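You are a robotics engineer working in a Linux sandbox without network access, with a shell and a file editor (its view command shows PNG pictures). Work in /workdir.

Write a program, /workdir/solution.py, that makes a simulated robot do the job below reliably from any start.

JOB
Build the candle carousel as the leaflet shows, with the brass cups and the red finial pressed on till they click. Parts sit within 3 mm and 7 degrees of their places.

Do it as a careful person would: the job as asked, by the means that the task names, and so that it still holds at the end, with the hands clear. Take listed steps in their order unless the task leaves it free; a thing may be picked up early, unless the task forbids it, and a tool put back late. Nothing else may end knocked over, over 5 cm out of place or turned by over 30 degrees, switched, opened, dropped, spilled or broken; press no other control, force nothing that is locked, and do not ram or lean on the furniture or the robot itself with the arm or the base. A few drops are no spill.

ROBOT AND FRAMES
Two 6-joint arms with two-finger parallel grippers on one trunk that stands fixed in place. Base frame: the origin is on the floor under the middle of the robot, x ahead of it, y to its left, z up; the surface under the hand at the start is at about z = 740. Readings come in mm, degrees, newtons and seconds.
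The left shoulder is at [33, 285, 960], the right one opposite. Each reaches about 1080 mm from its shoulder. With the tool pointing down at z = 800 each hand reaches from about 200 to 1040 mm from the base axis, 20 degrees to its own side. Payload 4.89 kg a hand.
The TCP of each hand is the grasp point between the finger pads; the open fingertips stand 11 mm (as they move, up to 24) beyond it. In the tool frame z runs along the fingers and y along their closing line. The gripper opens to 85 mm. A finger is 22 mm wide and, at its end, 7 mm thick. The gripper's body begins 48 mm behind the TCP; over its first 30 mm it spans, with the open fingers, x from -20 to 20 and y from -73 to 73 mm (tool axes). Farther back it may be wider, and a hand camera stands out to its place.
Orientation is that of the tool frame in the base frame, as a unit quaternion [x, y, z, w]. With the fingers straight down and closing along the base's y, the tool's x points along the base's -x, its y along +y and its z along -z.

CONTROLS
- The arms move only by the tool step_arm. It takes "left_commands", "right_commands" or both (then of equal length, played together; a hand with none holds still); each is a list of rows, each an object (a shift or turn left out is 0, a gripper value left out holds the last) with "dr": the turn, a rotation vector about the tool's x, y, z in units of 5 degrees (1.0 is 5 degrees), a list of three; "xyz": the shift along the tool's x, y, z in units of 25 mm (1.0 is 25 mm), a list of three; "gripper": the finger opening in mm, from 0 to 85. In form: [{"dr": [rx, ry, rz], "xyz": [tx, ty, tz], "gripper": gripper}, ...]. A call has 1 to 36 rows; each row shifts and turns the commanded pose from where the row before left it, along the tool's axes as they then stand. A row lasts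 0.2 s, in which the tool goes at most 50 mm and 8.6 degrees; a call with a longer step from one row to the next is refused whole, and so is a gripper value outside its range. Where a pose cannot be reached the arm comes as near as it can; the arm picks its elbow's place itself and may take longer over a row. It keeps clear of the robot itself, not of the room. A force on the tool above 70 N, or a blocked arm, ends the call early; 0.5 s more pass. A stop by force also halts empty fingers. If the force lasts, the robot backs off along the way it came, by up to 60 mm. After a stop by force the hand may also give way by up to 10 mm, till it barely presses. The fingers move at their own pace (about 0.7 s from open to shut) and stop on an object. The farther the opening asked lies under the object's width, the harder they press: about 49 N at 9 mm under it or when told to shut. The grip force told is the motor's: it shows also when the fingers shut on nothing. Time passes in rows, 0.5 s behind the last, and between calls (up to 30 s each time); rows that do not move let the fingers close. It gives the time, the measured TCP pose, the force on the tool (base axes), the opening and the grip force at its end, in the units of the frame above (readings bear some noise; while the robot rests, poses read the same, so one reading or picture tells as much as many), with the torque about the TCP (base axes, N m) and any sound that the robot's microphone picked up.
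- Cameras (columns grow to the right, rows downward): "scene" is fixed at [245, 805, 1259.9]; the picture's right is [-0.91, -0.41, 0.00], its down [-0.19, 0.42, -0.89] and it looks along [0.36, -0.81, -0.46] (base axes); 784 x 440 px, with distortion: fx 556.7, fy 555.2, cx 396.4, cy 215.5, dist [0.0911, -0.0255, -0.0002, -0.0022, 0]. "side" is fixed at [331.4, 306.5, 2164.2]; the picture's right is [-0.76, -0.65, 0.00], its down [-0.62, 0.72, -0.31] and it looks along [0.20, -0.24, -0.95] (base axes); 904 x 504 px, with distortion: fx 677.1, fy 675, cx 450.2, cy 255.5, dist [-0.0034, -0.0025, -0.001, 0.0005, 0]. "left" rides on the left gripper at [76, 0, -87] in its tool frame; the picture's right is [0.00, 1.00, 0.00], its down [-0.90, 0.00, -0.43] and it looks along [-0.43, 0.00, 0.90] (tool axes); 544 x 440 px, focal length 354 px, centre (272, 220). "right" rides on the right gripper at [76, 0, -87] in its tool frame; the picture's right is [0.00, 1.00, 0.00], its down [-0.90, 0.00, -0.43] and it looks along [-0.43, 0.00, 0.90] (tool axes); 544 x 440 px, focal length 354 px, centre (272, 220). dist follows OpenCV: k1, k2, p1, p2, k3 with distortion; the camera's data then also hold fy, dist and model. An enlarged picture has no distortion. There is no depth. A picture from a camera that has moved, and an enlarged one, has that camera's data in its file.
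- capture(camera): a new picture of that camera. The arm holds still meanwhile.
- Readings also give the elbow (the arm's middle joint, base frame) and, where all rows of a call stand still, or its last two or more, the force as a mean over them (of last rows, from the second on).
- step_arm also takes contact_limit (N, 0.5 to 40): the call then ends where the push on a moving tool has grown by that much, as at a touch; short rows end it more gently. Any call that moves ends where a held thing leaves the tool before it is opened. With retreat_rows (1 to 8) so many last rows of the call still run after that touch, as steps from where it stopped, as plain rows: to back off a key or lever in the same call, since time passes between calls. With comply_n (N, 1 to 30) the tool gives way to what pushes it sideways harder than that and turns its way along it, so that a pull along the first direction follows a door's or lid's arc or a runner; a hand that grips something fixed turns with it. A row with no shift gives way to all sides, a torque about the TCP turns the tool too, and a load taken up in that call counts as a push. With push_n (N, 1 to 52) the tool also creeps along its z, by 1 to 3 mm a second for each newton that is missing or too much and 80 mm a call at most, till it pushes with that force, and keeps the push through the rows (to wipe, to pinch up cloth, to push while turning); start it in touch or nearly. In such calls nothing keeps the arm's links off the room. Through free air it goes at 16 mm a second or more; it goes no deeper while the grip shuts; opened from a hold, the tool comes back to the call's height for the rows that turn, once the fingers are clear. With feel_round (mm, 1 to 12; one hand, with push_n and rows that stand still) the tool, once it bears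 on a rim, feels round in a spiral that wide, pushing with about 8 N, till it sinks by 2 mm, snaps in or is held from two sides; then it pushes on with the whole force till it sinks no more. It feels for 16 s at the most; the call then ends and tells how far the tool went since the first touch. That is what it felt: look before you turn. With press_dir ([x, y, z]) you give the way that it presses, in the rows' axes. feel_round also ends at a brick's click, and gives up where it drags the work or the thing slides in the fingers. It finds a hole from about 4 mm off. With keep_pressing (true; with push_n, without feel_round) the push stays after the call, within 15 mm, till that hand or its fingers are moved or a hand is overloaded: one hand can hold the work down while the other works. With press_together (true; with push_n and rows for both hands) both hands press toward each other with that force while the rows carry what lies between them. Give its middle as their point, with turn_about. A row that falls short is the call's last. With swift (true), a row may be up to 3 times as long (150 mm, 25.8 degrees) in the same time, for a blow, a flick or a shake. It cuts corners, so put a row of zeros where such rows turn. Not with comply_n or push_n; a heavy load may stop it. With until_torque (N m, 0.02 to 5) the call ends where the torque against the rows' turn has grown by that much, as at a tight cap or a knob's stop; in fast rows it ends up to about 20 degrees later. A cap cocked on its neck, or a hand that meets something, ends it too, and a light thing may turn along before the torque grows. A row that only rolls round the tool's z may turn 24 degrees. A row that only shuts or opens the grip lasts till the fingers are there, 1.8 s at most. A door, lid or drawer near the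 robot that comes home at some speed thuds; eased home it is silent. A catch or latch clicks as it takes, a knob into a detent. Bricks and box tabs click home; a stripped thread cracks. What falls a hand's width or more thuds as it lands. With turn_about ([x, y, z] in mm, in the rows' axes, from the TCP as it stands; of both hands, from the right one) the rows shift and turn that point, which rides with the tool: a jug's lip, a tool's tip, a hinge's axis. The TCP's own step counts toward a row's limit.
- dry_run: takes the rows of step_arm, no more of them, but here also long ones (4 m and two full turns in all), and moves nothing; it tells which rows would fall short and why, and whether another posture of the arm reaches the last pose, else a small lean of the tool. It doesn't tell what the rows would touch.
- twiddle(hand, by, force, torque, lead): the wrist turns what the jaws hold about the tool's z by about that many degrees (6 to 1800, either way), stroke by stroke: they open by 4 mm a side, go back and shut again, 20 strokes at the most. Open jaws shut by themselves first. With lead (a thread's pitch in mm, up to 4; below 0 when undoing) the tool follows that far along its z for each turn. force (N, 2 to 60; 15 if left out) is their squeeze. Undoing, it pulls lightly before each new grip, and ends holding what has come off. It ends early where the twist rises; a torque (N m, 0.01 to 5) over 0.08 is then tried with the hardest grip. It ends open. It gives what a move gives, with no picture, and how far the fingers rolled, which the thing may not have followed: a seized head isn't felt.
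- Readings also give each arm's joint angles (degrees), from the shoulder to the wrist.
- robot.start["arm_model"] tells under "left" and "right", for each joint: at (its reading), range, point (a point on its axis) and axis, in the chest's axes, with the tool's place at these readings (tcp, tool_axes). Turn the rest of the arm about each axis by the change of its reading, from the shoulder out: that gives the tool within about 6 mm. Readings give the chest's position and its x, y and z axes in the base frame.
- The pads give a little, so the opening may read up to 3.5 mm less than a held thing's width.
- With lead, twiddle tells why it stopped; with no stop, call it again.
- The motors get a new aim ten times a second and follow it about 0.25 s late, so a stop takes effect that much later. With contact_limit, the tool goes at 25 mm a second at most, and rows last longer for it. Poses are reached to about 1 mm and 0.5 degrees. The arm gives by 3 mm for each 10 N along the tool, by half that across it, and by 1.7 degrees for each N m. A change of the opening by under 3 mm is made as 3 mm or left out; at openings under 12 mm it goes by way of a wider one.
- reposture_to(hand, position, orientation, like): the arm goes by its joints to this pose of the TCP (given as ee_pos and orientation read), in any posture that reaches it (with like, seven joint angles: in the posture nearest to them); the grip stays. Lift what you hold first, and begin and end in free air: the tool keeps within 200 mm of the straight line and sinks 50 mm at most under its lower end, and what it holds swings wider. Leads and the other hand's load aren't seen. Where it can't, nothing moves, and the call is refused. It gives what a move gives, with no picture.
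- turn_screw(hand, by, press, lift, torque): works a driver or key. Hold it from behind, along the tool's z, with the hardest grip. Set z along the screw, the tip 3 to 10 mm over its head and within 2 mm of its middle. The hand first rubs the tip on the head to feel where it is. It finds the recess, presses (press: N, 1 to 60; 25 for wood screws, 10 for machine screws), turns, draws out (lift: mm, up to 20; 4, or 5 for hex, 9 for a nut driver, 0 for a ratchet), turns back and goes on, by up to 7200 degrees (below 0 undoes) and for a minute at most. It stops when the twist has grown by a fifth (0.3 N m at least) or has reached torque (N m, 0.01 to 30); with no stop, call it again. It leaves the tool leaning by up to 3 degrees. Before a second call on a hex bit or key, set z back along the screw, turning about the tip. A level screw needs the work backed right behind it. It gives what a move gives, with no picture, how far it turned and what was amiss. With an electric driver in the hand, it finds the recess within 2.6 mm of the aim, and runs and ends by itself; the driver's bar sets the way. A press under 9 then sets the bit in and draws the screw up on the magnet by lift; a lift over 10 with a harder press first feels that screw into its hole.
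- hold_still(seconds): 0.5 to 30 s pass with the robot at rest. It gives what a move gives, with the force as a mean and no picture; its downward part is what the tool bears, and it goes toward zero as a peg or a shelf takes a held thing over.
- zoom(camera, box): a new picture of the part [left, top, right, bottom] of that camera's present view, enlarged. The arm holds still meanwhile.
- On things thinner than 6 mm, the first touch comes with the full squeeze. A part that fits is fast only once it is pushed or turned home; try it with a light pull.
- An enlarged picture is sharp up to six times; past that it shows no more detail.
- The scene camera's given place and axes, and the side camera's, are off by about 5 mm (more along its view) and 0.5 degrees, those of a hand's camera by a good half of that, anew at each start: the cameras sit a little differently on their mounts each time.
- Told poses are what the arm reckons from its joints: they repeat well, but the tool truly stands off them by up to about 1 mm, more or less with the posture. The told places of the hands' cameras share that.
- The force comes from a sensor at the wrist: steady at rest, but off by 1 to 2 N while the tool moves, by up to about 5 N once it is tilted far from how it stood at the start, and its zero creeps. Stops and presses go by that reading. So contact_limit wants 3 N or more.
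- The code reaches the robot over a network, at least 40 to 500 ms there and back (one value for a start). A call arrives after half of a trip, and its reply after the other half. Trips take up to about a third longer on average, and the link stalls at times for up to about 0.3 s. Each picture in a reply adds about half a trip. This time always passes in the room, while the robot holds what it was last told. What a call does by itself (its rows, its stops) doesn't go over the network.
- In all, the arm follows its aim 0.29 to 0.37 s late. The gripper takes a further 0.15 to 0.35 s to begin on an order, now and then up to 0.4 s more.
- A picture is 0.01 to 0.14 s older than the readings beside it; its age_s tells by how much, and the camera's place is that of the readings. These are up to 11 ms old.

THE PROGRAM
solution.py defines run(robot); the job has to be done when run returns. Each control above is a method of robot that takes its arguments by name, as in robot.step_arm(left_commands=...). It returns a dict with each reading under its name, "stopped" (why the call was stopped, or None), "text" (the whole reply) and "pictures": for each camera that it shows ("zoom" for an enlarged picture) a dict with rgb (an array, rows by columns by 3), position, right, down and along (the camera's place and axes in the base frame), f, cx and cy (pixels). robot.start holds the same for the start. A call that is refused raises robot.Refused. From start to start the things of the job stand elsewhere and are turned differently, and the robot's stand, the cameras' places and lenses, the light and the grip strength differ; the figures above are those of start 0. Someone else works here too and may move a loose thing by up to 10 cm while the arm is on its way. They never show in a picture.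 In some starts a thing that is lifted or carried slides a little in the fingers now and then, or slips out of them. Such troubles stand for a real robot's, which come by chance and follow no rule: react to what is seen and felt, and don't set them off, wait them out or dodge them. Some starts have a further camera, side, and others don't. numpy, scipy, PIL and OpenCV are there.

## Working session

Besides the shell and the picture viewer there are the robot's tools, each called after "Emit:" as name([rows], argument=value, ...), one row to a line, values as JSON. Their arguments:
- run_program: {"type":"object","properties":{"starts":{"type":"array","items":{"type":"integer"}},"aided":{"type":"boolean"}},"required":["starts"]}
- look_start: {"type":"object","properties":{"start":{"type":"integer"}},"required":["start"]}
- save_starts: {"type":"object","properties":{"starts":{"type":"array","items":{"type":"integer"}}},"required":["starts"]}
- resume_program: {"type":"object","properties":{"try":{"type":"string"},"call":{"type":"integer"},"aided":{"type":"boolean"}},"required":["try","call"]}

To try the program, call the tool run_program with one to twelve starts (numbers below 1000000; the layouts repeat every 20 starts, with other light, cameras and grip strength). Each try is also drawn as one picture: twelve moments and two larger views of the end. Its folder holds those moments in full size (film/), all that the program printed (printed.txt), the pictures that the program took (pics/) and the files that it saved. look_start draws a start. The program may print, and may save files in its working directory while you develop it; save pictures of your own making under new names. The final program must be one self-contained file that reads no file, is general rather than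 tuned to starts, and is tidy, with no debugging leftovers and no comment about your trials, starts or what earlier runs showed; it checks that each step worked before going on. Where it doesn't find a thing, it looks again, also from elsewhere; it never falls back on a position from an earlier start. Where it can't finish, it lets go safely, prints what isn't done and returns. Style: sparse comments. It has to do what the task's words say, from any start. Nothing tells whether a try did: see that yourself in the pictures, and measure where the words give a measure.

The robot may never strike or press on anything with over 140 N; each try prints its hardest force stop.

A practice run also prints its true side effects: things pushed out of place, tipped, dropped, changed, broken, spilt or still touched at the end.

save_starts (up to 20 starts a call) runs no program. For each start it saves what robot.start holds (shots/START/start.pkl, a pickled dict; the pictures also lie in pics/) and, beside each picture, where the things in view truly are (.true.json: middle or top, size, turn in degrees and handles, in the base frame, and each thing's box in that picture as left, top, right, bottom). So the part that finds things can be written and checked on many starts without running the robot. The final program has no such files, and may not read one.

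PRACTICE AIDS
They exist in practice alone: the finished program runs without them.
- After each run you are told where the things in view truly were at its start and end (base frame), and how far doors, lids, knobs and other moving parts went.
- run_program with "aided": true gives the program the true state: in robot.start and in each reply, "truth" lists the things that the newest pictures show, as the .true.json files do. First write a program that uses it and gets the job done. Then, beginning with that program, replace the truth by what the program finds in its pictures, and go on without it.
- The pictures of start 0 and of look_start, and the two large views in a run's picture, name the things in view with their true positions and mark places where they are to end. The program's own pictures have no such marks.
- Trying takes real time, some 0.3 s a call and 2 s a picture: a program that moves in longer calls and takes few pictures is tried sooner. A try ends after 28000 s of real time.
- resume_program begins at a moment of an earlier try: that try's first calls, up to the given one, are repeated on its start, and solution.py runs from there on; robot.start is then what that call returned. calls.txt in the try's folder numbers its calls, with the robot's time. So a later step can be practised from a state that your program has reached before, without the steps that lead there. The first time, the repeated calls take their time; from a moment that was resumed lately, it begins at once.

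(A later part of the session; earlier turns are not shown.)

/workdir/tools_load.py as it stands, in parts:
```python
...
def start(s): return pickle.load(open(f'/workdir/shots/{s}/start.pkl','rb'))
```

View /workdir/v/scenes0.png

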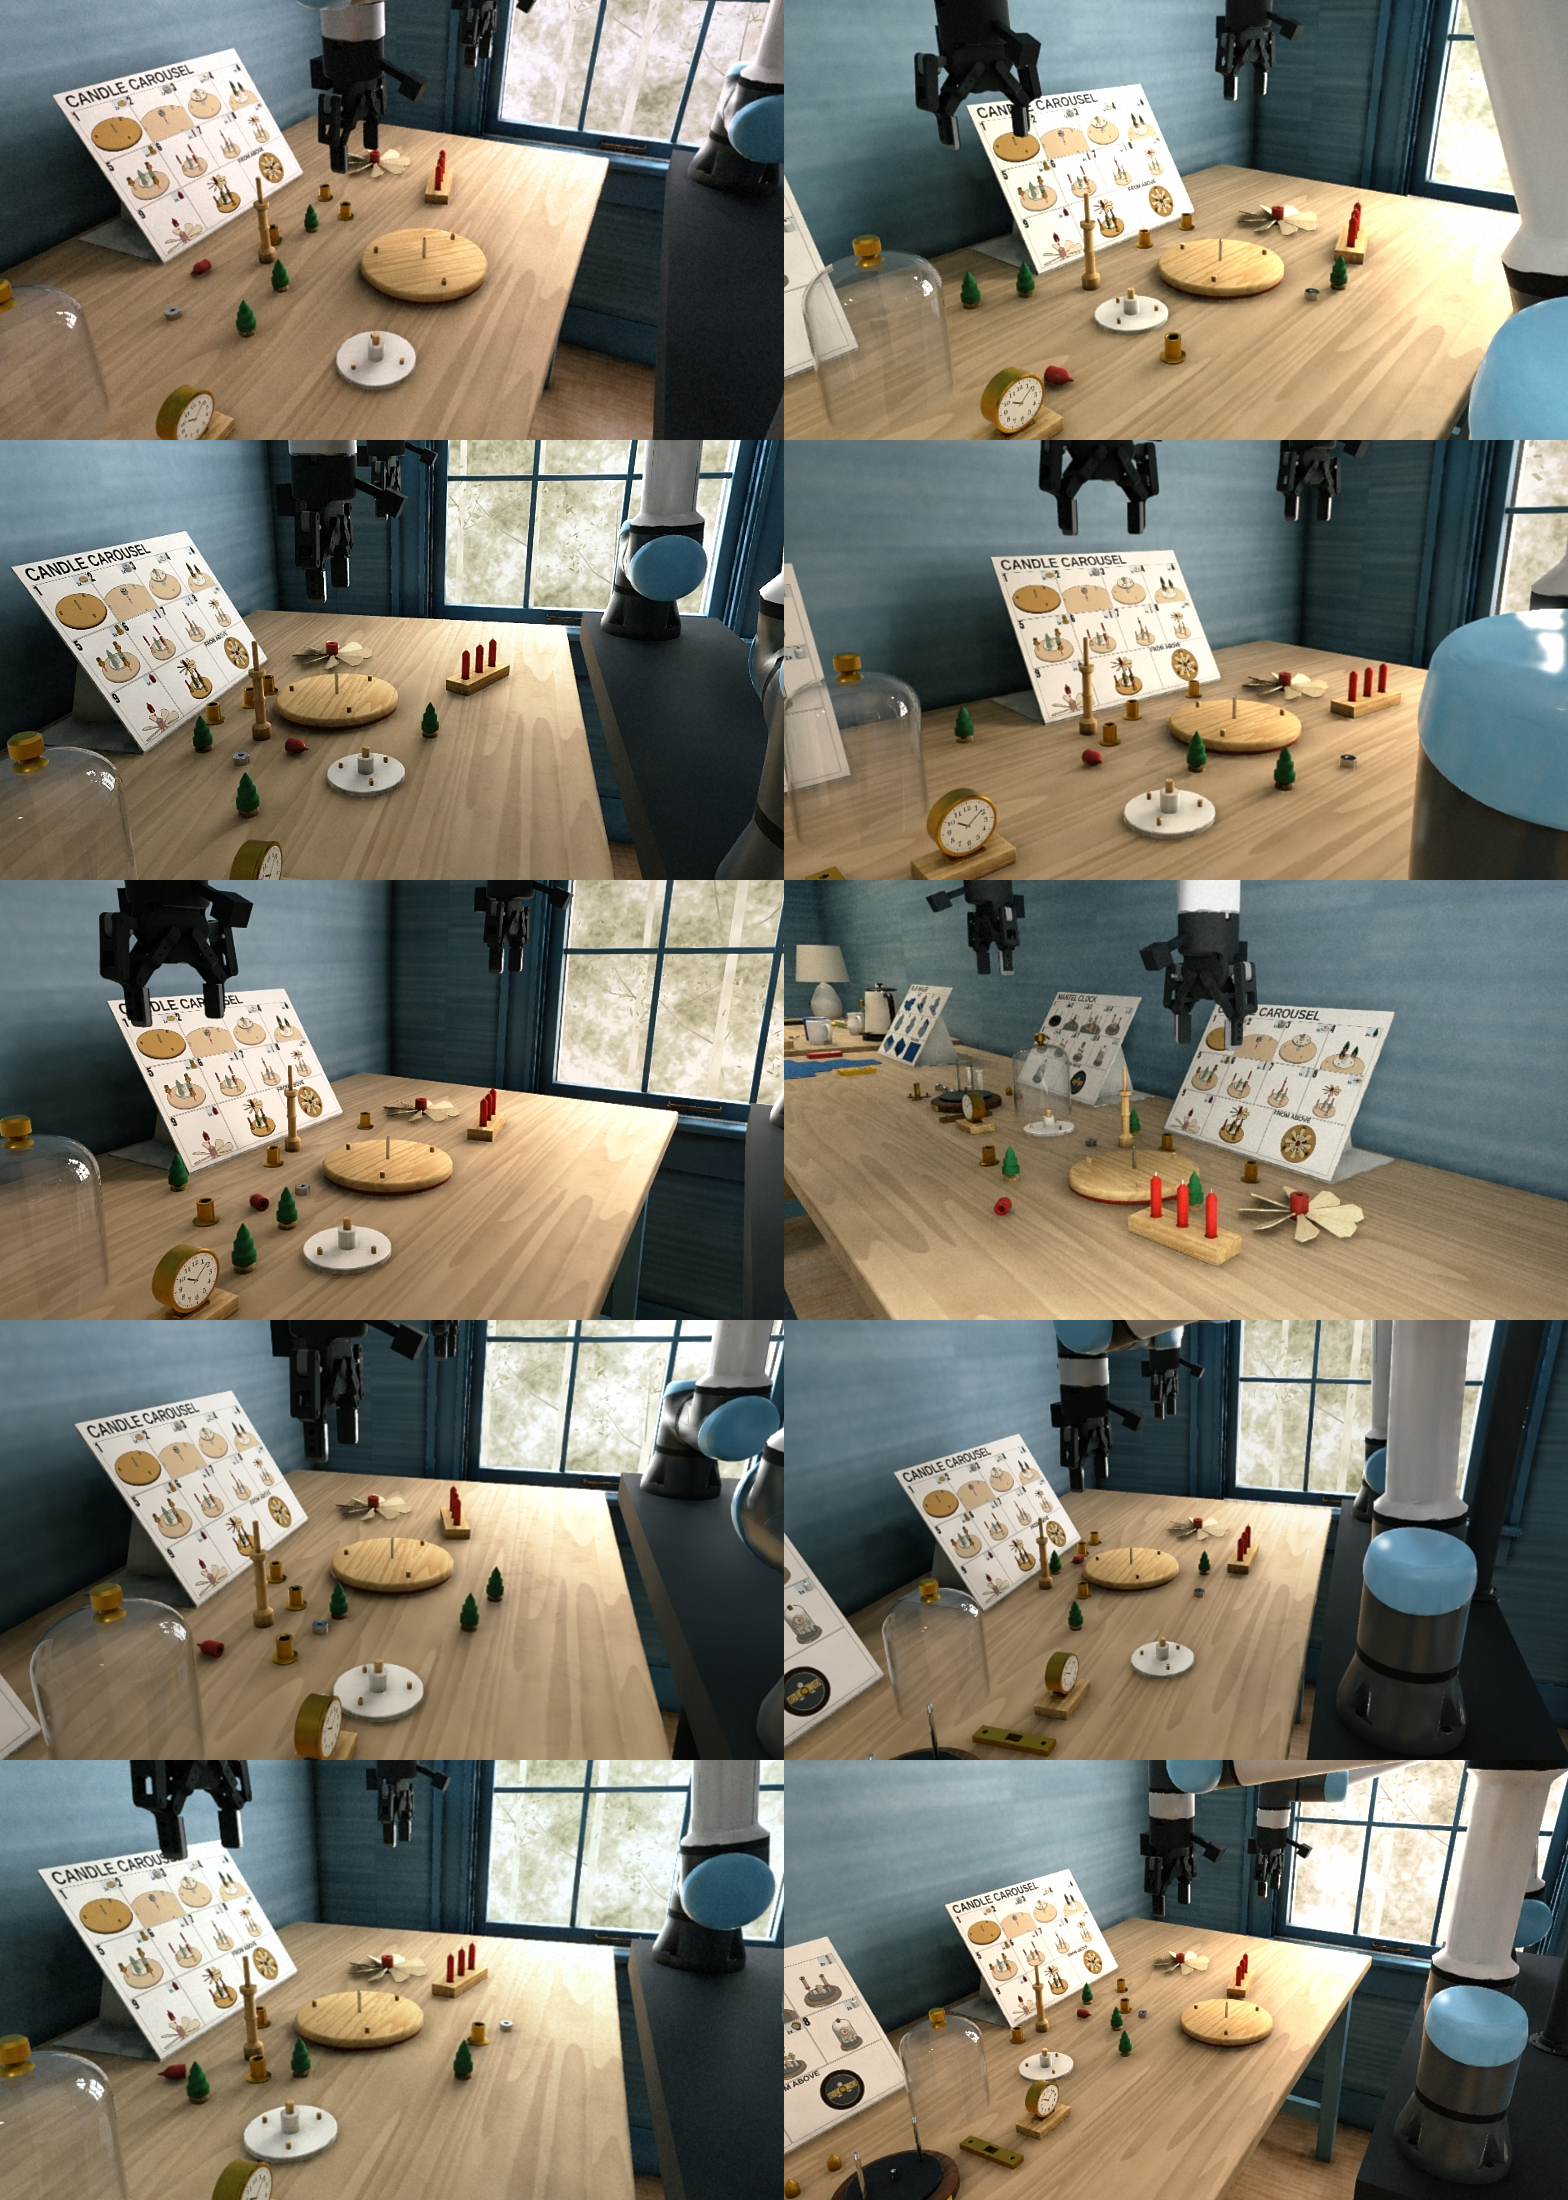

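View /workdir/v/scenes1.png

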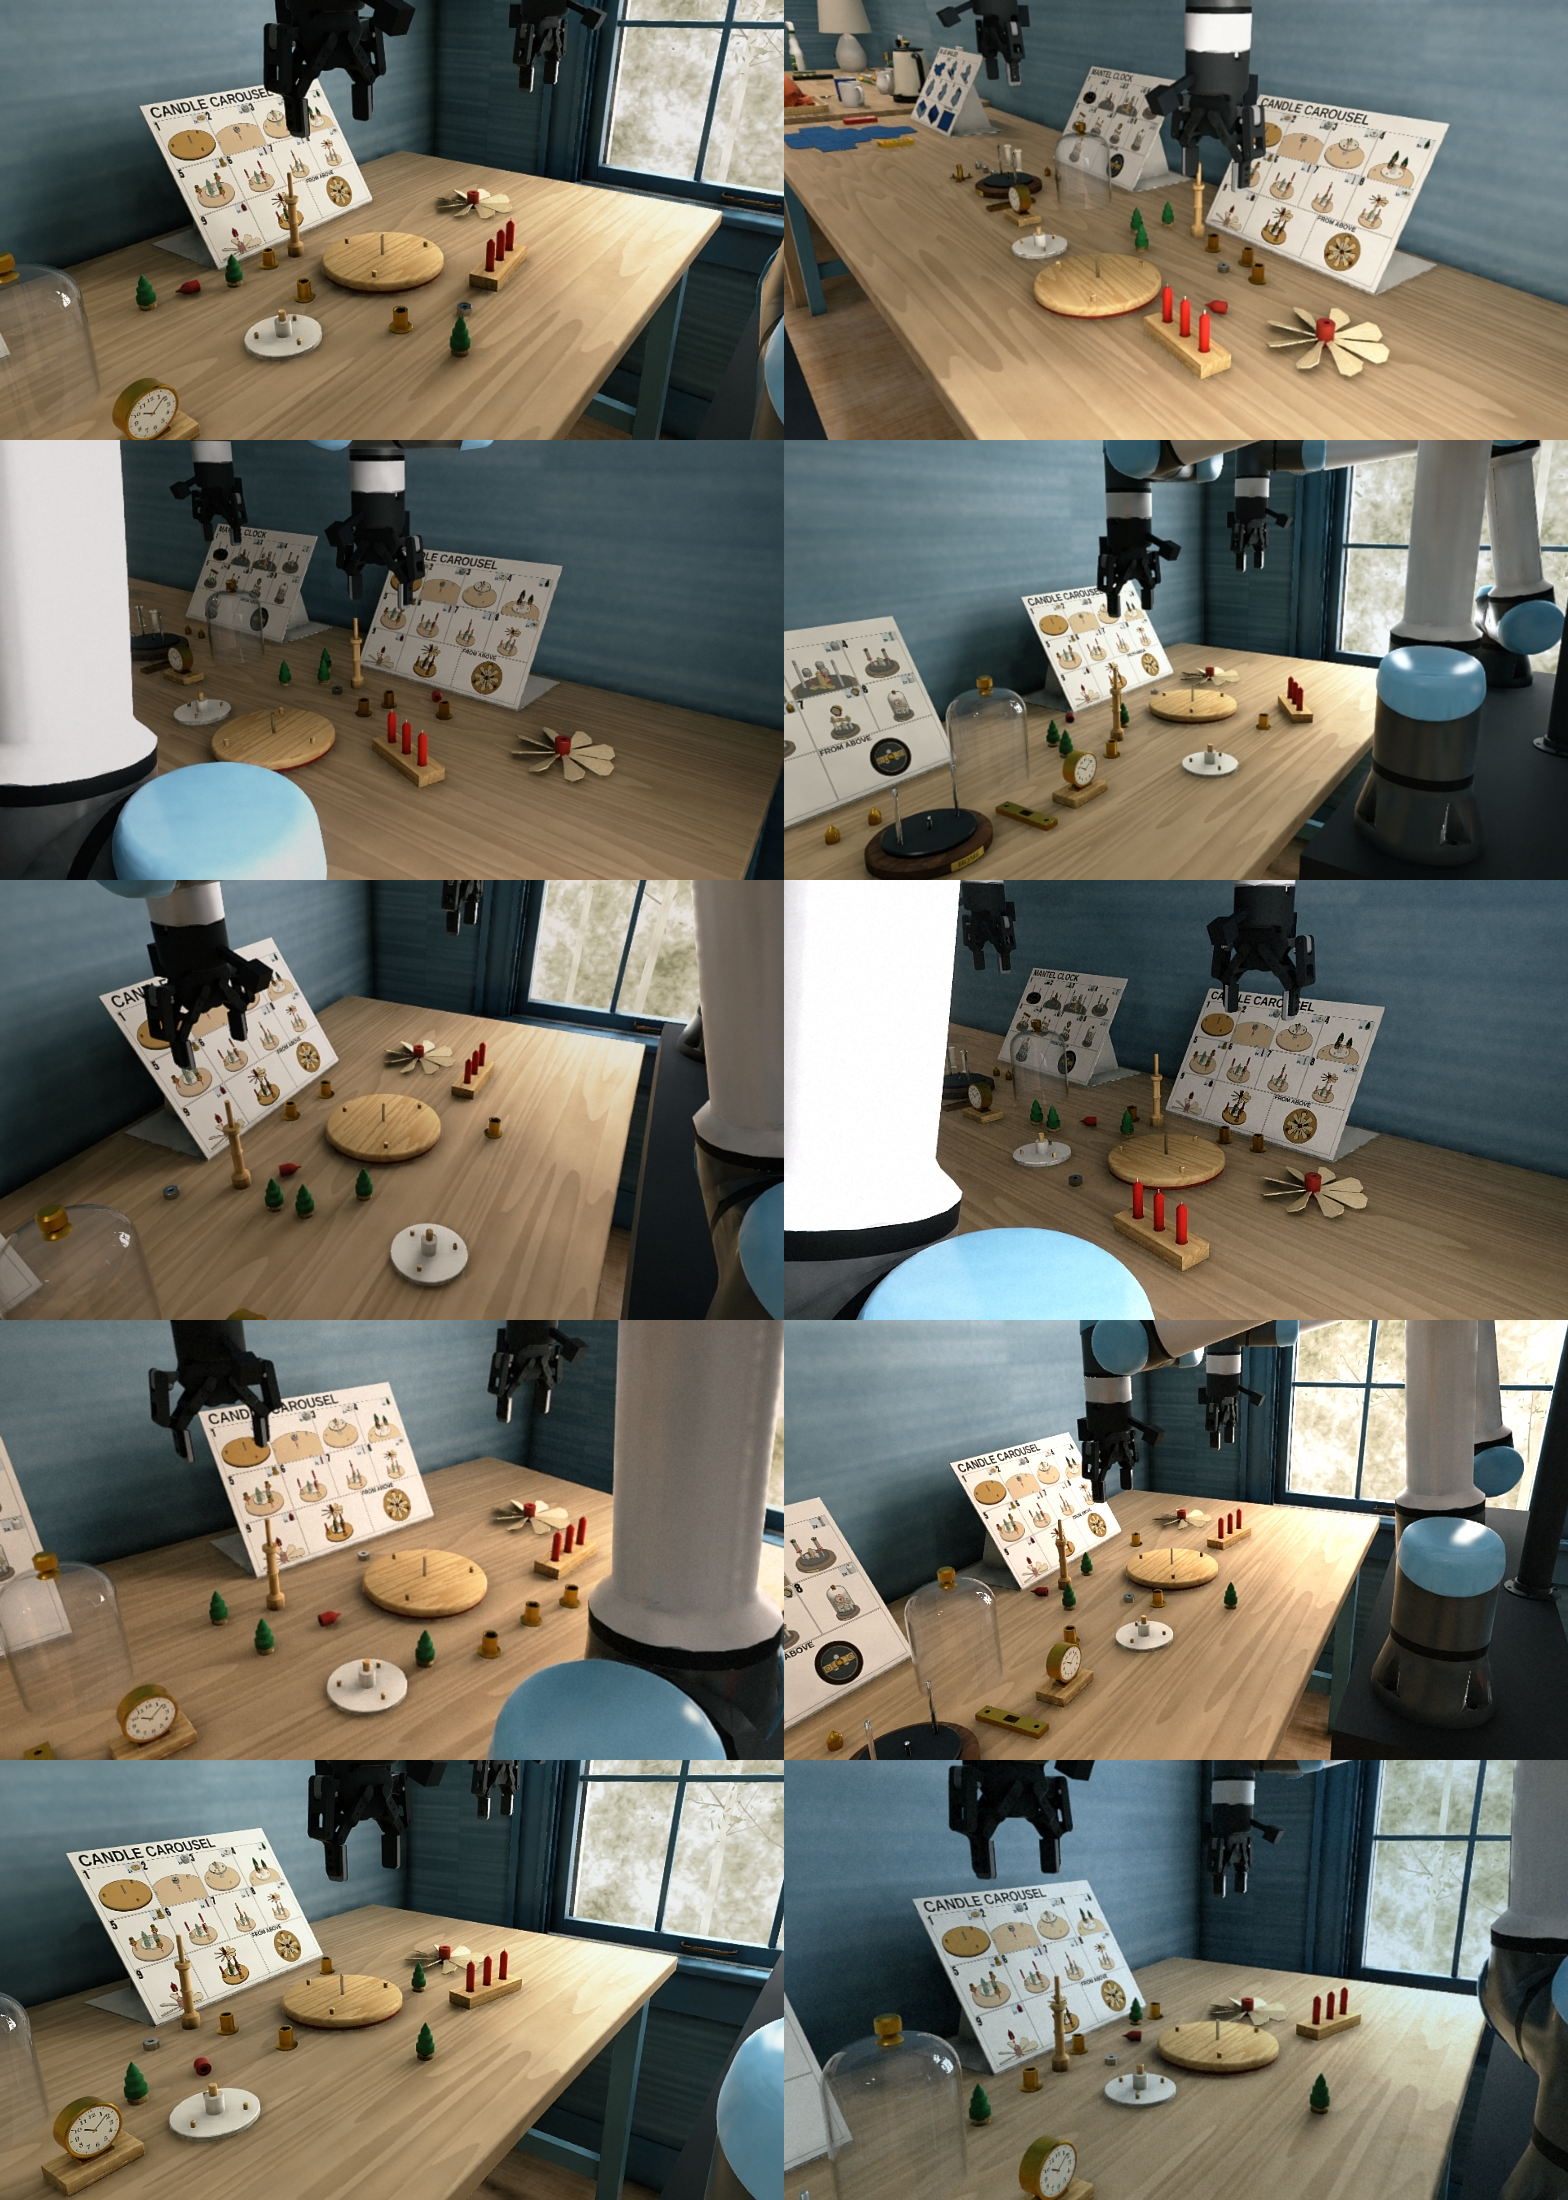

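```bash
cd /workdir; cat > solution.py <<'E'
import numpy as np, pickle
from PIL import Image
from scipy.spatial.transform import Rotation as Rot

def run(robot):
    st={'r':robot.start}
    def pose(h):
        r=st['r']; return np.array(r[h+'_ee_pos']),Rot.from_quat(r[h+'_orientation']).as_matrix()
    def goto(h,p,R):
        p0,R0=pose(h)
        rv=Rot.from_matrix(R0.T@R).as_rotvec()
        n=int(max(1,np.ceil(np.linalg.norm(p-p0)/45),np.ceil(np.degrees(np.linalg.norm(rv))/8)))
        rows=[];Rc=R0
        for i in range(n):
            rows.append({'xyz':(Rc.T@(p-p0)/n/25).tolist(),'dr':(np.degrees(rv)/n/5).tolist()})
            Rc=Rc@Rot.from_rotvec(rv/n).as_matrix()
        st['r']=robot.step_arm(**{h+'_commands':rows})
        print(h,p,pose(h)[0],st['r']['stopped'],list(st['r'].get('pictures',{})))
    def zoom(cam,box,name):
        r=robot.zoom(camera=cam,box=box)
        p=r['pictures']['zoom']
        print(name,list(r.keys()),{k:(v.shape if k=='rgb' else v) for k,v in p.items()})
        Image.fromarray(p['rgb']).save(name+'.png')
    zoom('scene',[50,45,310,265],'leaf_scene')
    D=np.diag([-1.,1,-1])
    R=Rot.from_euler('y',-30,degrees=True).as_matrix()@D
    goto('left',np.array([650,60,1050.]),R)
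    print(st['r']['text'])
    r=robot.capture(camera='left')
    print(r['text'])
    Image.fromarray(r['pictures']['left']['rgb']).save('leaf_hand.png')
    zoom('left',[90,60,454,380],'leaf_z')
    for i in range(3):
        for j in range(3):
            zoom('left',[80+i*130,60+j*100,80+i*130+140,60+j*100+113],f'leaf_{i}{j}')
E
```

```text
(no output)
```

Emit:
run_program(starts=[0])

```text
start 0: the program ran to its end; ended at 5 s after 13 calls; force stops 0; side effects: none; picture: runs/002_start0/film.png
truly, at the start (base frame, mm): carousel base middle [523.0, 58.0, 769.0], turned 44.0 degrees; steel bearing middle [805.0, 328.0, 746.0], turned -58.0 degrees; white turntable middle [498.0, 292.0, 762.0], turned 153.0 degrees; wooden fir tree middle [762.0, 25.0, 767.0], turned -13.0 degrees; wooden fir tree middle [687.0, 315.0, 767.0], turned 174.0 degrees; wooden fir tree middle [705.0, 208.0, 767.0], turned 3.0 degrees; turned column middle [774.0, 147.0, 817.0], turned 72.0 degrees; fan wheel middle [793.0, -308.0, 757.0], turned 75.0 degrees; small red candle middle [595.0, -203.0, 781.0], turned 105.0 degrees; small red candle middle [607.0, -247.0, 781.0], turned 105.0 degrees; small red candle middle [618.0, -290.0, 781.0], turned 105.0 degrees; red finial middle [847.0, 228.0, 751.0], turned -93.0 degrees; brass candle cup middle [729.0, -47.0, 755.0], turned 123.0 degrees; brass candle cup middle [802.0, 91.0, 755.0], turned 32.0 degrees; brass candle cup middle [808.0, -102.0, 755.0], turned 63.0 degrees; candle block middle [607.0, -247.0, 751.0], turned 105.0 degrees
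truly, at the end (base frame, mm): carousel base middle [523.0, 58.0, 769.0], turned 44.0 degrees; steel bearing middle [805.0, 328.0, 746.0], turned -58.0 degrees; white turntable middle [498.0, 292.0, 762.0], turned 153.0 degrees; wooden fir tree middle [762.0, 25.0, 767.0], turned -13.0 degrees; wooden fir tree middle [687.0, 315.0, 767.0], turned 174.0 degrees; wooden fir tree middle [705.0, 208.0, 767.0], turned 3.0 degrees; turned column middle [774.0, 147.0, 817.0], turned 72.0 degrees; fan wheel middle [793.0, -308.0, 757.0], turned 75.0 degrees; small red candle middle [595.0, -203.0, 781.0], turned 105.0 degrees; small red candle middle [607.0, -247.0, 781.0], turned 105.0 degrees; small red candle middle [618.0, -290.0, 781.0], turned 105.0 degrees; red finial middle [847.0, 228.0, 751.0], turned -93.0 degrees; brass candle cup middle [729.0, -47.0, 755.0], turned 123.0 degrees; brass candle cup middle [802.0, 91.0, 755.0], turned 32.0 degrees; brass candle cup middle [808.0, -102.0, 755.0], turned 63.0 degrees; candle block middle [607.0, -247.0, 751.0], turned 105.0 degrees
011, -0.5682]), 'f': 1374.7, 'cx': 746.1, 'cy': 233.6, 'age_s': 0.031, 'rgb': (440, 544, 3)}
leaf_02 ['stopped', 'text', '3.89 times; it has an f, cx and cy of its own', 'pictures'] {'position': array([ 540.5,   58.9, 1087.1]), 'right': array([-0.0023,  1.    , -0.0013]), 'down': array([0.5682, 0.0024, 0.8229]), 'along': array([ 0.8229,  0.0012, -0.5682]), 'f': 1374.7, 'cx': 746.1, 'cy': -155.0, 'age_s': 0.041, 'rgb': (440, 544, 3)}
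leaf_10 ['stopped', 'text', '3.89 times; it has an f, cx and cy of its own', 'pictures'] {'position': array([ 540.5,   58.9, 1087.1]), 'right': array([-0.0023,  1.    , -0.0013]), 'down': array([0.5682, 0.0024, 0.8229]), 'along': array([ 0.8229,  0.0012, -0.5682]), 'f': 1374.7, 'cx': 240.9, 'cy': 622.2, 'age_s': 0.017, 'rgb': (440, 544, 3)}
leaf_11 ['stopped', 'text', '3.89 times; it has an f, cx and cy of its own', 'pictures'] {'position': array([ 540.5,   58.9, 1087.1]), 'right': array([-0.0022,  1.    , -0.0013]), 'down': array([0.5682, 0.0024, 0.8229]), 'along': array([ 0.8229,  0.0011, -0.5682]), 'f': 1374.7, 'cx': 240.9, 'cy': 233.6, 'age_s': 0.014, 'rgb': (440, 544, 3)}
leaf_12 ['stopped', 'text', '3.89 times; it has an f, cx and cy of its own', 'pictures'] {'position': array([ 540.5,   58.9, 1087.1]), 'right': array([-0.0023,  1.    , -0.0013]), 'down': array([0.5682, 0.0024, 0.8229]), 'along': array([ 0.8229,  0.0012, -0.5682]), 'f': 1374.7, 'cx': 240.9, 'cy': -155.0, 'age_s': 0.024, 'rgb': (440, 544, 3)}
leaf_20 ['stopped', 'text', '3.89 times; it has an f, cx and cy of its own', 'pictures'] {'position': array([ 540.5,   58.9, 1087.1]), 'right': array([-0.0023,  1.    , -0.0013]), 'down': array([0.5682, 0.0024, 0.8229]), 'along': array([ 0.8229,  0.0012, -0.5682]), 'f': 1374.7, 'cx': -264.2, 'cy': 622.2, 'age_s': 0.035, 'rgb': (440, 544, 3)}
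leaf_21 ['stopped', 'text', '3.89 times; it has an f, cx and cy of its own', 'pictures'] {'position': array([ 540.5,   58.9, 1087.1]), 'right': array([-0.0023,  1.    , -0.0013]), 'down': array([0.5682, 0.0024, 0.8229]), 'along': array([ 0.8229,  0.0012, -0.5682]), 'f': 1374.7, 'cx': -264.2, 'cy': 233.6, 'age_s': 0.018, 'rgb': (440, 544, 3)}
leaf_22 ['stopped', 'text', '3.89 times; it has an f, cx and cy of its own', 'pictures'] {'position': array([ 540.5,   58.9, 1087.1]), 'right': array([-0.0023,  1.    , -0.0013]), 'down': array([0.5682, 0.0023, 0.8229]), 'along': array([ 0.8229,  0.0012, -0.5682]), 'f': 1374.7, 'cx': -264.2, 'cy': -155.0, 'age_s': 0.038, 'rgb': (440, 544, 3)}
```

```bash
cd /workdir; ls runs/002_start0 runs/002_start0/pics; cat runs/002_start0/calls.txt; head -c 3500 runs/002_start0/printed.txt; ls
```

```text
runs/002_start0:
calls.txt
film
film.png
leaf_00.png
leaf_01.png
leaf_02.png
leaf_10.png
leaf_11.png
leaf_12.png
leaf_20.png
leaf_21.png
leaf_22.png
leaf_hand.png
leaf_scene.png
leaf_z.png
pics
printed.txt
solution.py

runs/002_start0/pics:
000_left.json
000_left.png
000_right.json
000_right.png
000_scene.json
000_scene.png
000_side.json
000_side.png
001_zoom.json
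001_zoom.png
003_left.json
003_left.png
004_zoom.json
004_zoom.png
005_zoom.json
005_zoom.png
006_zoom.json
006_zoom.png
007_zoom.json
007_zoom.png
008_zoom.json
008_zoom.png
009_zoom.json
009_zoom.png
010_zoom.json
010_zoom.png
011_zoom.json
011_zoom.png
012_zoom.json
012_zoom.png
013_zoom.json
013_zoom.png
1 0.1 s zoom
2 1.9 s step_arm
3 2.0 s capture
4 2.3 s zoom
5 2.6 s zoom
6 2.9 s zoom
7 3.2 s zoom
8 3.6 s zoom
9 3.9 s zoom
10 4.2 s zoom
11 4.5 s zoom
12 4.9 s zoom
13 5.2 s zoom
leaf_scene ['stopped', 'text', '2.03 times; it has an f, cx and cy of its own', 'pictures'] {'position': array([ 245. ,  805. , 1259.9]), 'right': array([-0.913, -0.408,  0.   ]), 'down': array([-0.1885,  0.4219, -0.8868]), 'along': array([ 0.3619, -0.8096, -0.4621]), 'f': 1129.2, 'cx': 804.3, 'cy': 342.9, 'age_s': 0.081, 'rgb': (443, 784, 3)}
left [ 650.   60. 1050.] [ 649.9   60.1 1050.4] None []
time_s: 1.9
left_ee_pos: [649.9, 60.1, 1050.4]
left_orientation: [-0.002, 0.966, 0.001, 0.257]
left_force: [-0.5, -0.5, -0.1]
left_ft_torque: [0.05, -0.1, 0.01]
left_finger_gap: 85.3
left_finger_force: 0.0
left_joint angles: [24.4, 17.3, 0.0, 95.5, 140.3, 102.0, 21.7]
left_elbow: [172.1, 360.8, 1366.1]
right_ee_pos: [550.0, -263.9, 1026.5]
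right_orientation: [0.0, 1.0, 0.0, 0.001]
right_force: [-0.2, 0.3, 0.4]
right_ft_torque: [-0.06, -0.03, 0.0]
right_finger_gap: 85.3
right_finger_force: 0.1
right_joint angles: [2.6, 3.0, 0.0, 104.2, 107.3, 90.0, 2.5]
right_elbow: [82.1, -412.1, 1384.0]
left joints allow a turn about the tool's z of: [190.0, -150.0]
chest position: [0.0, -0.2, 960.0]
chest axes: [[1.0, 0.0, 0.0001], [0.0, 1.0, 0.0], [-0.0001, 0.0, 1.0]]
taken
leaf_z ['stopped', 'text', '1.38 times; it has an f, cx and cy of its own', 'pictures'] {'position': array([ 540.5,   58.7, 1087.2]), 'right': array([-0.0023,  1.    , -0.0011]), 'down': array([0.5682, 0.0022, 0.823 ]), 'along': array([ 0.8229,  0.0013, -0.5682]), 'f': 486.5, 'cx': 272.0, 'cy': 220.0, 'age_s': 0.014, 'rgb': (440, 544, 3)}
leaf_00 ['stopped', 'text', '3.89 times; it has an f, cx and cy of its own', 'pictures'] {'position': array([ 540.5,   58.9, 1087.1]), 'right': array([-0.0022,  1.    , -0.0013]), 'down': array([0.5681, 0.0024, 0.823 ]), 'along': array([ 0.823 ,  0.0011, -0.5681]), 'f': 1374.7, 'cx': 746.1, 'cy': 622.2, 'age_s': 0.034, 'rgb': (440, 544, 3)}
leaf_01 ['stopped', 'text', '3.89 times; it has an f, cx and cy of its own', 'pictures'] {'position': array([ 540.5,   58.9, 1087.1]), 'right': array([-0.0023,  1.    , -0.0013]), 'down': array([0.5682, 0.0024, 0.8229]), 'along': array([ 0.8229,  0.0011, -0.5682]), 'f': 1374.7, 'cx': 746.1, 'cy': 233.6, 'age_s': 0.031, 'rgb': (440, 544, 3)}
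leaf_02 ['stopped', 'text', '3.89 times; it has an f, cx and cy of its own', 'pictures'] {'position': array([ 540.5,   58.9, 1087.1]), 'right': array([-0.0023,  1.    , -0.0013]), 'down': array([0.5682, 0.0024, 0.8229]), 'along': array([ 0.8229,  0.0012, -0.5682]), 'f': 1374.7, 'cx': 746.1, 'cy': -155.0, 'age_s': 0.041, 'rgb': (440, 544, 3)}
leaf_10 ['stopped', 'text', '3.89 times; it has an f, cx and cy of its own', 'pictures'] {'position': array([ 540.5,   58.9, 1087.1]), 'right': array([-0.0023,  1.    , -0.0013]), 'down': array([0.5682, 0.0024, 0.8229]), 'along': array([ 0.8229,  0.0012, -0.5682]), 'f': 1374.7, 'cx': 240.9, 'cy': 622.2, 'age_s': 0.017, 'rgb': (440, 544, 3)}
leaf_11 ['stopped', 'text', '3.89 times; it has an f, cx and cy of its own', 'pictures'] {'position': array([ 540.5,   58.9, 1087.1]), 'right': array([-0.0022,  1.    , -0.0013]), 'down': array([0.5682, 0.0024, 0.8229]), 'along': array([ 0.8229,  0.0011, -0.5682]), 'f': 1374.7, 'cx': 240.9, 'cy': 233.6, 'age_s': 0.014, 'rgb': (440, 544, 3)}
leaf_12 ['stopped', 'text', '3.89 times; it has an f, cx and cy of its own', 'pictures'] {'position': array([ 540.5,   58.9, 1087.1]), 'right': array([-0.0023,  1.    , -0.0013]), 'down': array([0.5682, 0.0024, 0.8229]), 'along': array([ 0.8229,  0.0012, -0.5682]), 'f':pics
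runs
shots
solution.py
start0
tools_load.py
v
```

```bash
cd /workdir; python3 -c "
from PIL import Image
im=Image.new('RGB',(544*3,440*3))
for i in range(3):
  for j in range(3):
    im.paste(Image.open(f'runs/002_start0/leaf_{i}{j}.png'),(i*544,j*440))
im.rotate(180).save('v/leaf.png')
"
```

```text
(no output)
```

View /workdir/v/leaf.png

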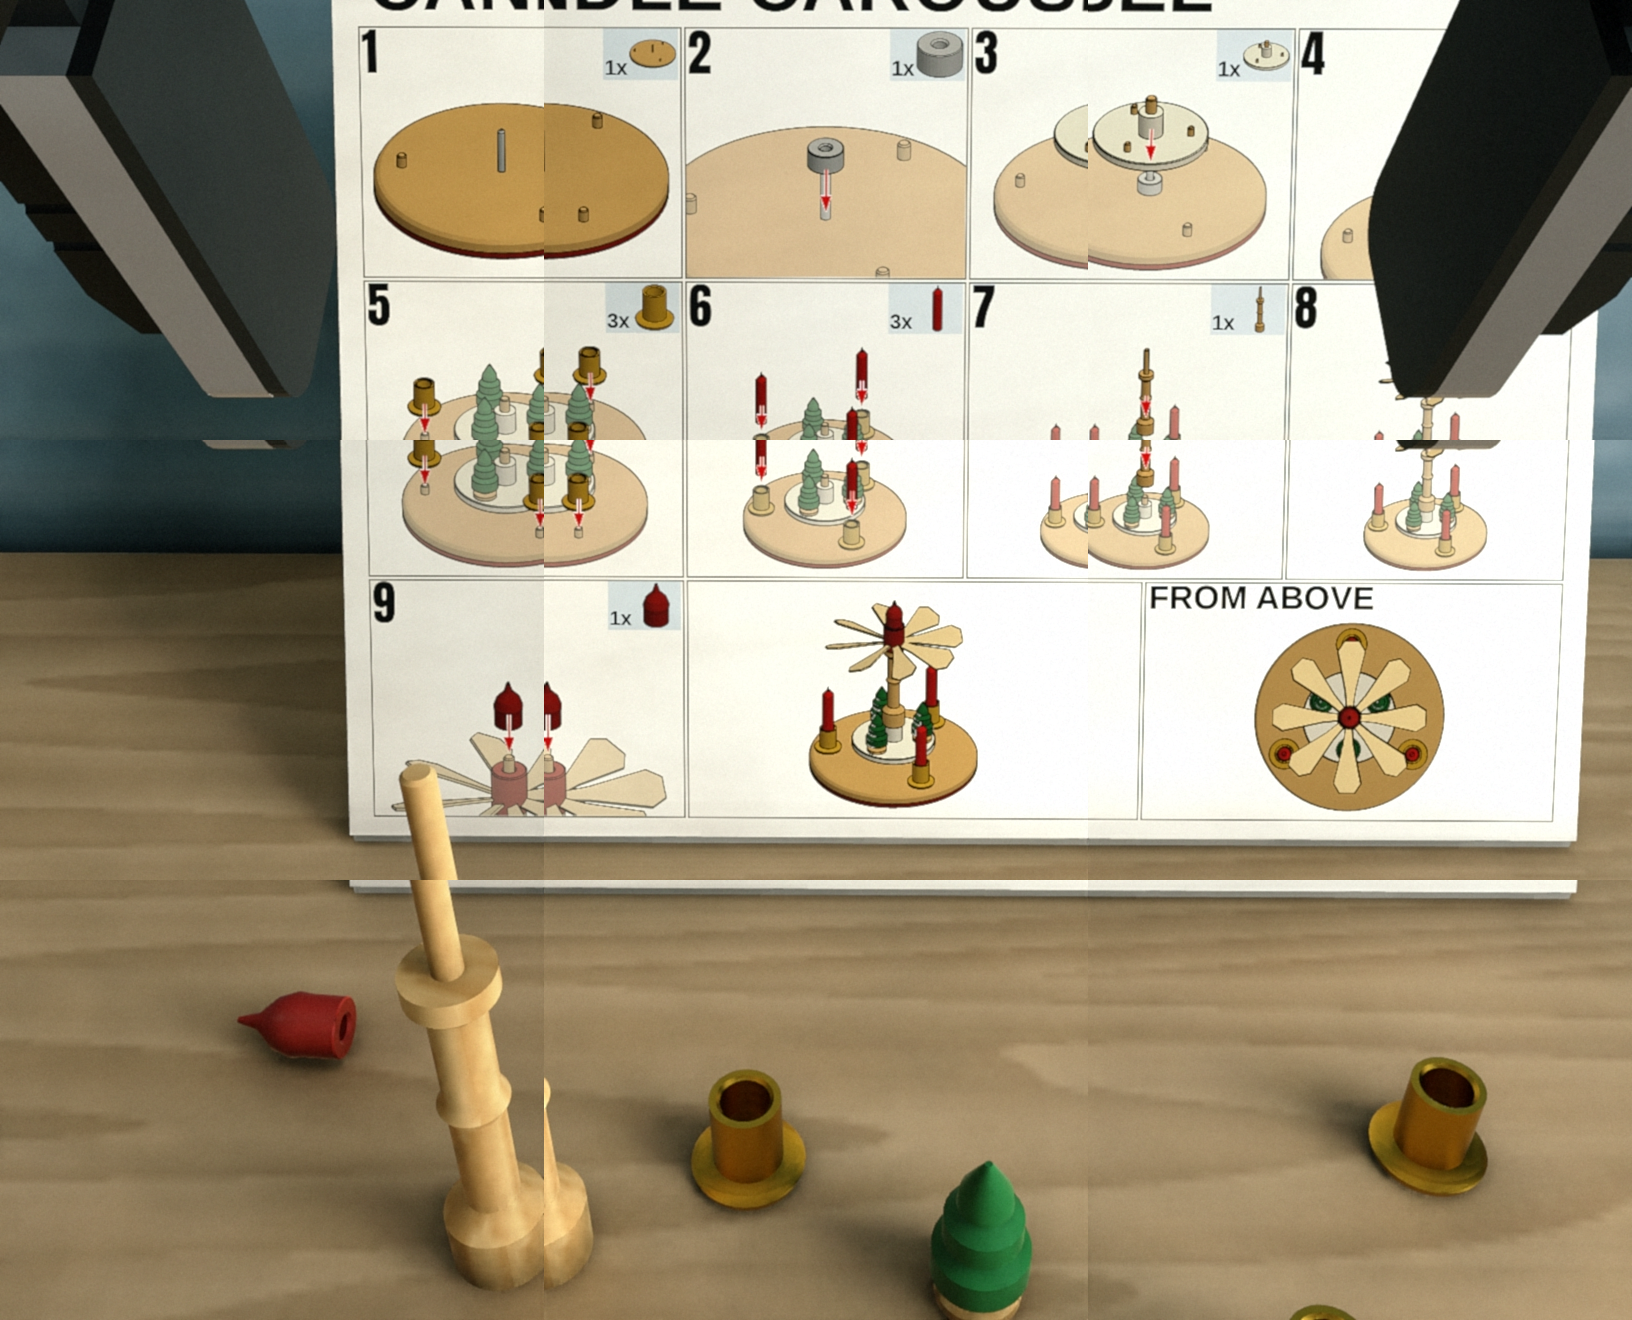

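```bash
cd /workdir; cat > explib.py <<'E'
import numpy as np, pickle, time
from PIL import Image
from scipy.spatial.transform import Rotation as Rot
DOWN=np.diag([-1.,1,-1])
def rz(a): return Rot.from_euler('z',a,degrees=True).as_matrix()
def ry(a): return Rot.from_euler('y',a,degrees=True).as_matrix()
CAMP=np.array([76.,0,-87.5])
class B:
    def __init__(s,robot):
        s.robot=robot; s.r=robot.start; s.log={}
    def pose(s,h):
        r=s.r; return np.array(r[h+'_ee_pos']),Rot.from_quat(r[h+'_orientation']).as_matrix()
    def goto(s,h,p,R=None,grip=None,step=45,**kw):
        p=np.array(p,float)
        p0,R0=s.pose(h)
        if R is None: R=R0
        rv=Rot.from_matrix(R0.T@R).as_rotvec()
        n=int(max(1,np.ceil(np.linalg.norm(p-p0)/step),np.ceil(np.degrees(np.linalg.norm(rv))/8)))
        rows=[];Rc=R0
        for i in range(n):
            rows.append({'xyz':(Rc.T@(p-p0)/n/25).tolist(),'dr':(np.degrees(rv)/n/5).tolist()})
            if grip is not None: rows[-1]['gripper']=grip
            Rc=Rc@Rot.from_rotvec(rv/n).as_matrix()
        s.r=s.robot.step_arm(**{h+'_commands':rows},**kw)
        print(h,p.round(1),s.pose(h)[0],s.r['stopped'],s.r[h+'_finger_gap'],s.r[h+'_force'])
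    def keep(s,name,p):
        s.log[name]=dict(p,read={k:v for k,v in s.r.items() if k not in('pictures','text','truth')})
        return p
    def cap(s,cam,name):
        return s.keep(name,s.robot.capture(camera=cam)['pictures'][cam])
    def zoom(s,cam,box,name):
        return s.keep(name,s.robot.zoom(camera=cam,box=[float(b) for b in box])['pictures']['zoom'])
    def zoom_at(s,h,X,size,name):
        p,R=s.pose(h); c=p+R@CAMP
        d=R.T@(np.array(X)-c)
        z=d@[-0.4297,0,0.903]; u=272+353.8*d[1]/z; v=220+353.8*(d@[-0.903,0,-0.4297])/z
        hh=min(220,max(36.7,size/2*353.8/z)); w=hh*544/440
        u=np.clip(u,w,544-w); v=np.clip(v,hh,440-hh)
        return s.zoom(h,[u-w,v-hh,u+w,v+hh],name)
    def view(s,h,X,elev,dist,az=0):
        R=rz(az)@ry(-(90-elev-25.45))@DOWN
        c=np.array(X)-dist*(R@[-0.4297,0,0.903])
        s.goto(h,c-R@CAMP,R)
    def save(s): pickle.dump(s.log,open('log.pkl','wb'))
E
cat explib.py > solution.py; cat >> solution.py <<'E'
def run(robot):
    b=B(robot)
    print(robot.start['truth'][:2])
    h='left'
    b.goto('right',[450,-450,1026],DOWN)
    for z in (900,1000):
        for a in (0,-80,-160,-80,0,80,160,80):
            b.goto(h,[523,58,z],rz(a)@DOWN)
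            if f'roll{z}_{a}' not in b.log: b.zoom_at(h,[523,58,770],230,f'roll{z}_{a}')
        b.goto(h,[523,58,z],DOWN)
    b.goto(h,[560,200,950],DOWN)
    for g in (85,50,20,0):
        b.goto(h,b.pose(h)[0],grip=g); b.goto(h,b.pose(h)[0],grip=g)
        b.cap(h,f'fing{g}')
    b.zoom('scene',[250,50,550,220],'grip_closed')
    b.goto(h,[620,200,800],DOWN)
    b.goto(h,[620,200,740],DOWN,contact_limit=4,step=3)
    print(b.r['text'])
    b.goto(h,[620,200,950],DOWN,grip=85)
    parts=dict(base=([523,58,770],230),pin=([523,58,780],55),turn=([498,292,760],115),hub=([498,292,768],50),tree=([687,315,767],65),bearing=([805,328,746],30),finial=([847,228,751],45),cup=([802,91,755],50),col=([774,147,817],170),coltop=([774,147,865],75),colbot=([774,147,780],90),
      fan=([793,-308,757],180),fanhub=([793,-308,757],50),block=([607,-247,775],130),candle=([607,-247,785],80))
    for k,(X,sz) in parts.items():
        if k=='fan':
            b.goto('left',[450,400,1000],DOWN); h='right'
        b.view(h,X,35,330 if k not in('coltop',) else 260)
        b.zoom_at(h,X,sz,k+'_side')
    for k,(X,sz) in list(parts.items())[::-1]:
        if k=='colbot':
            b.goto('right',[450,-450,1026],DOWN); h='left'; continue
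        if k in('col',): continue
        b.view(h,X,80,330 if k!='coltop' else 240)
        b.zoom_at(h,X,sz,k+'_top')
    b.save()
E
```

```text
(no output)
```

Emit:
run_program(starts=[0], aided=true)

```text
start 0: the program ran to its end; ended at 121 s after 104 calls; force stops 0; side effects: none; picture: runs/003_start0/film.png
truly, at the start (base frame, mm): carousel base middle [523.0, 58.0, 769.0], turned 44.0 degrees; steel bearing middle [805.0, 328.0, 746.0], turned -58.0 degrees; white turntable middle [498.0, 292.0, 762.0], turned 153.0 degrees; wooden fir tree middle [762.0, 25.0, 767.0], turned -13.0 degrees; wooden fir tree middle [687.0, 315.0, 767.0], turned 174.0 degrees; wooden fir tree middle [705.0, 208.0, 767.0], turned 3.0 degrees; turned column middle [774.0, 147.0, 817.0], turned 72.0 degrees; fan wheel middle [793.0, -308.0, 757.0], turned 75.0 degrees; small red candle middle [595.0, -203.0, 781.0], turned 105.0 degrees; small red candle middle [607.0, -247.0, 781.0], turned 105.0 degrees; small red candle middle [618.0, -290.0, 781.0], turned 105.0 degrees; red finial middle [847.0, 228.0, 751.0], turned -93.0 degrees; brass candle cup middle [729.0, -47.0, 755.0], turned 123.0 degrees; brass candle cup middle [802.0, 91.0, 755.0], turned 32.0 degrees; brass candle cup middle [808.0, -102.0, 755.0], turned 63.0 degrees; candle block middle [607.0, -247.0, 751.0], turned 105.0 degrees
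truly, at the end (base frame, mm): carousel base middle [523.0, 58.0, 769.0], turned 44.0 degrees; steel bearing middle [805.0, 328.0, 746.0], turned -58.0 degrees; white turntable middle [498.0, 292.0, 762.0], turned 153.0 degrees; wooden fir tree middle [762.0, 25.0, 767.0], turned -13.0 degrees; wooden fir tree middle [687.0, 315.0, 767.0], turned 174.0 degrees; wooden fir tree middle [705.0, 208.0, 767.0], turned 3.0 degrees; turned column middle [774.0, 147.0, 817.0], turned 72.0 degrees; fan wheel middle [793.0, -308.0, 757.0], turned 75.0 degrees; small red candle middle [595.0, -203.0, 781.0], turned 105.0 degrees; small red candle middle [607.0, -247.0, 781.0], turned 105.0 degrees; small red candle middle [618.0, -290.0, 781.0], turned 105.0 degrees; red finial middle [847.0, 228.0, 751.0], turned -93.0 degrees; brass candle cup middle [729.0, -47.0, 755.0], turned 123.0 degrees; brass candle cup middle [802.0, 91.0, 755.0], turned 32.0 degrees; brass candle cup middle [808.0, -102.0, 755.0], turned 63.0 degrees; candle block middle [607.0, -247.0, 751.0], turned 105.0 degrees
0, 0.0, 1.0]]
stopped in row 14 (left hand): the force on the tool changed by as much as was asked; the commanded pose now lies on the row's line, as far along as the tool got
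left [620. 200. 950.] [619.4 200.1 949.8] None 85.3 [-0.5, 0.3, -0.4]
left [361.9  58.  920.7] [361.2  59.  920.7] None 85.3 [-0.6, -1.0, -0.5]
left [361.9  58.  930.7] [362.2  58.1 930.7] None 85.3 [-0.3, -0.7, -0.8]
left [336.9 292.  910.7] [340.7 257.  913.6] None 85.3 [-0.4, -1.3, -0.6]
left [336.9 292.  918.7] [340.8 257.  913.6] None 85.3 [-0.4, -1.3, -0.6]
left [525.9 315.  917.7] [525.8 316.1 917.6] None 85.3 [-0.4, -0.3, -0.3]
left [643.9 328.  896.7] [643.8 327.4 897.9] None 85.3 [-0.4, -1.2, -0.5]
left [685.9 228.  901.7] [686.3 227.9 901.1] None 85.3 [-0.2, -1.1, -0.5]
left [640.9  91.  905.7] [640.1  91.3 906.3] None 85.3 [-0.3, -0.5, -0.5]
left [612.9 147.  967.7] [613.  147.5 967.8] None 85.3 [-0.2, -0.7, -0.7]
left [670.3 147.  975.5] [670.6 146.7 976.1] None 85.3 [-0.5, -1.3, -0.1]
left [612.9 147.  930.7] [613.3 147.2 930.1] None 85.3 [-0.2, -0.6, -0.5]
left [ 450.  400. 1000.] [ 450.   399.8 1001. ] None 85.3 [-0.1, -0.1, -0.1]
right [ 631.9 -308.   907.7] [ 631.4 -308.2  907.5] None 85.3 [0.2, -0.7, -0.4]
right [ 631.9 -308.   907.7] [ 632.2 -307.8  907.4] None 85.3 [-0.3, -1.1, -0.4]
right [ 445.9 -247.   925.7] [ 446.7 -247.3  925.5] None 85.3 [0.5, -0.2, -0.5]
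right [ 445.9 -247.   935.7] [ 445.  -246.8  936.4] None 85.3 [0.2, -0.2, -0.8]
right [ 599.7 -247.  1005.4] [ 600.3 -247.7 1005.2] None 85.3 [-0.7, 0.3, 0.1]
right [ 599.7 -247.   995.4] [ 599.6 -246.8  996.2] None 85.3 [-0.5, 0.6, 0.9]
right [ 785.7 -308.   977.4] [ 785.2 -308.1  976.7] None 85.3 [-0.5, 0.5, 0.5]
right [ 785.7 -308.   977.4] [ 786.  -307.9  977.6] None 85.3 [-0.5, 0.3, 0.6]
right [ 450. -450. 1026.] [ 448.8 -449.9 1024.9] None 85.3 [0.2, 0.3, -0.4]
left [782.3 147.  996.8] [783.5 148.4 996.3] None 85.3 [-0.3, 0.6, 0.7]
left [794.7  91.  975.4] [793.9  91.  975.3] None 85.3 [0.0, 0.7, 0.2]
left [839.7 228.  971.4] [839.4 227.9 970.8] None 85.3 [-0.7, 0.2, 0.3]
left [797.7 328.  966.4] [798.8 327.6 965.8] None 85.3 [0.0, 0.5, 0.2]
left [679.7 315.  987.4] [679.5 315.2 986.7] None 85.3 [0.0, 1.0, 0.4]
left [490.7 292.  988.4] [490.9 292.2 988.6] None 85.3 [-0.7, 0.7, 0.3]
left [490.7 292.  980.4] [490.7 292.4 980.9] None 85.3 [-0.4, 0.9, 0.0]
left [ 515.7   58.  1000.4] [ 515.6   57.2 1000.3] None 85.3 [0.0, 0.9, 0.0]
left [515.7  58.  990.4] [515.2  58.2 990.1] None 85.3 [-0.2, 0.7, 0.2]
```

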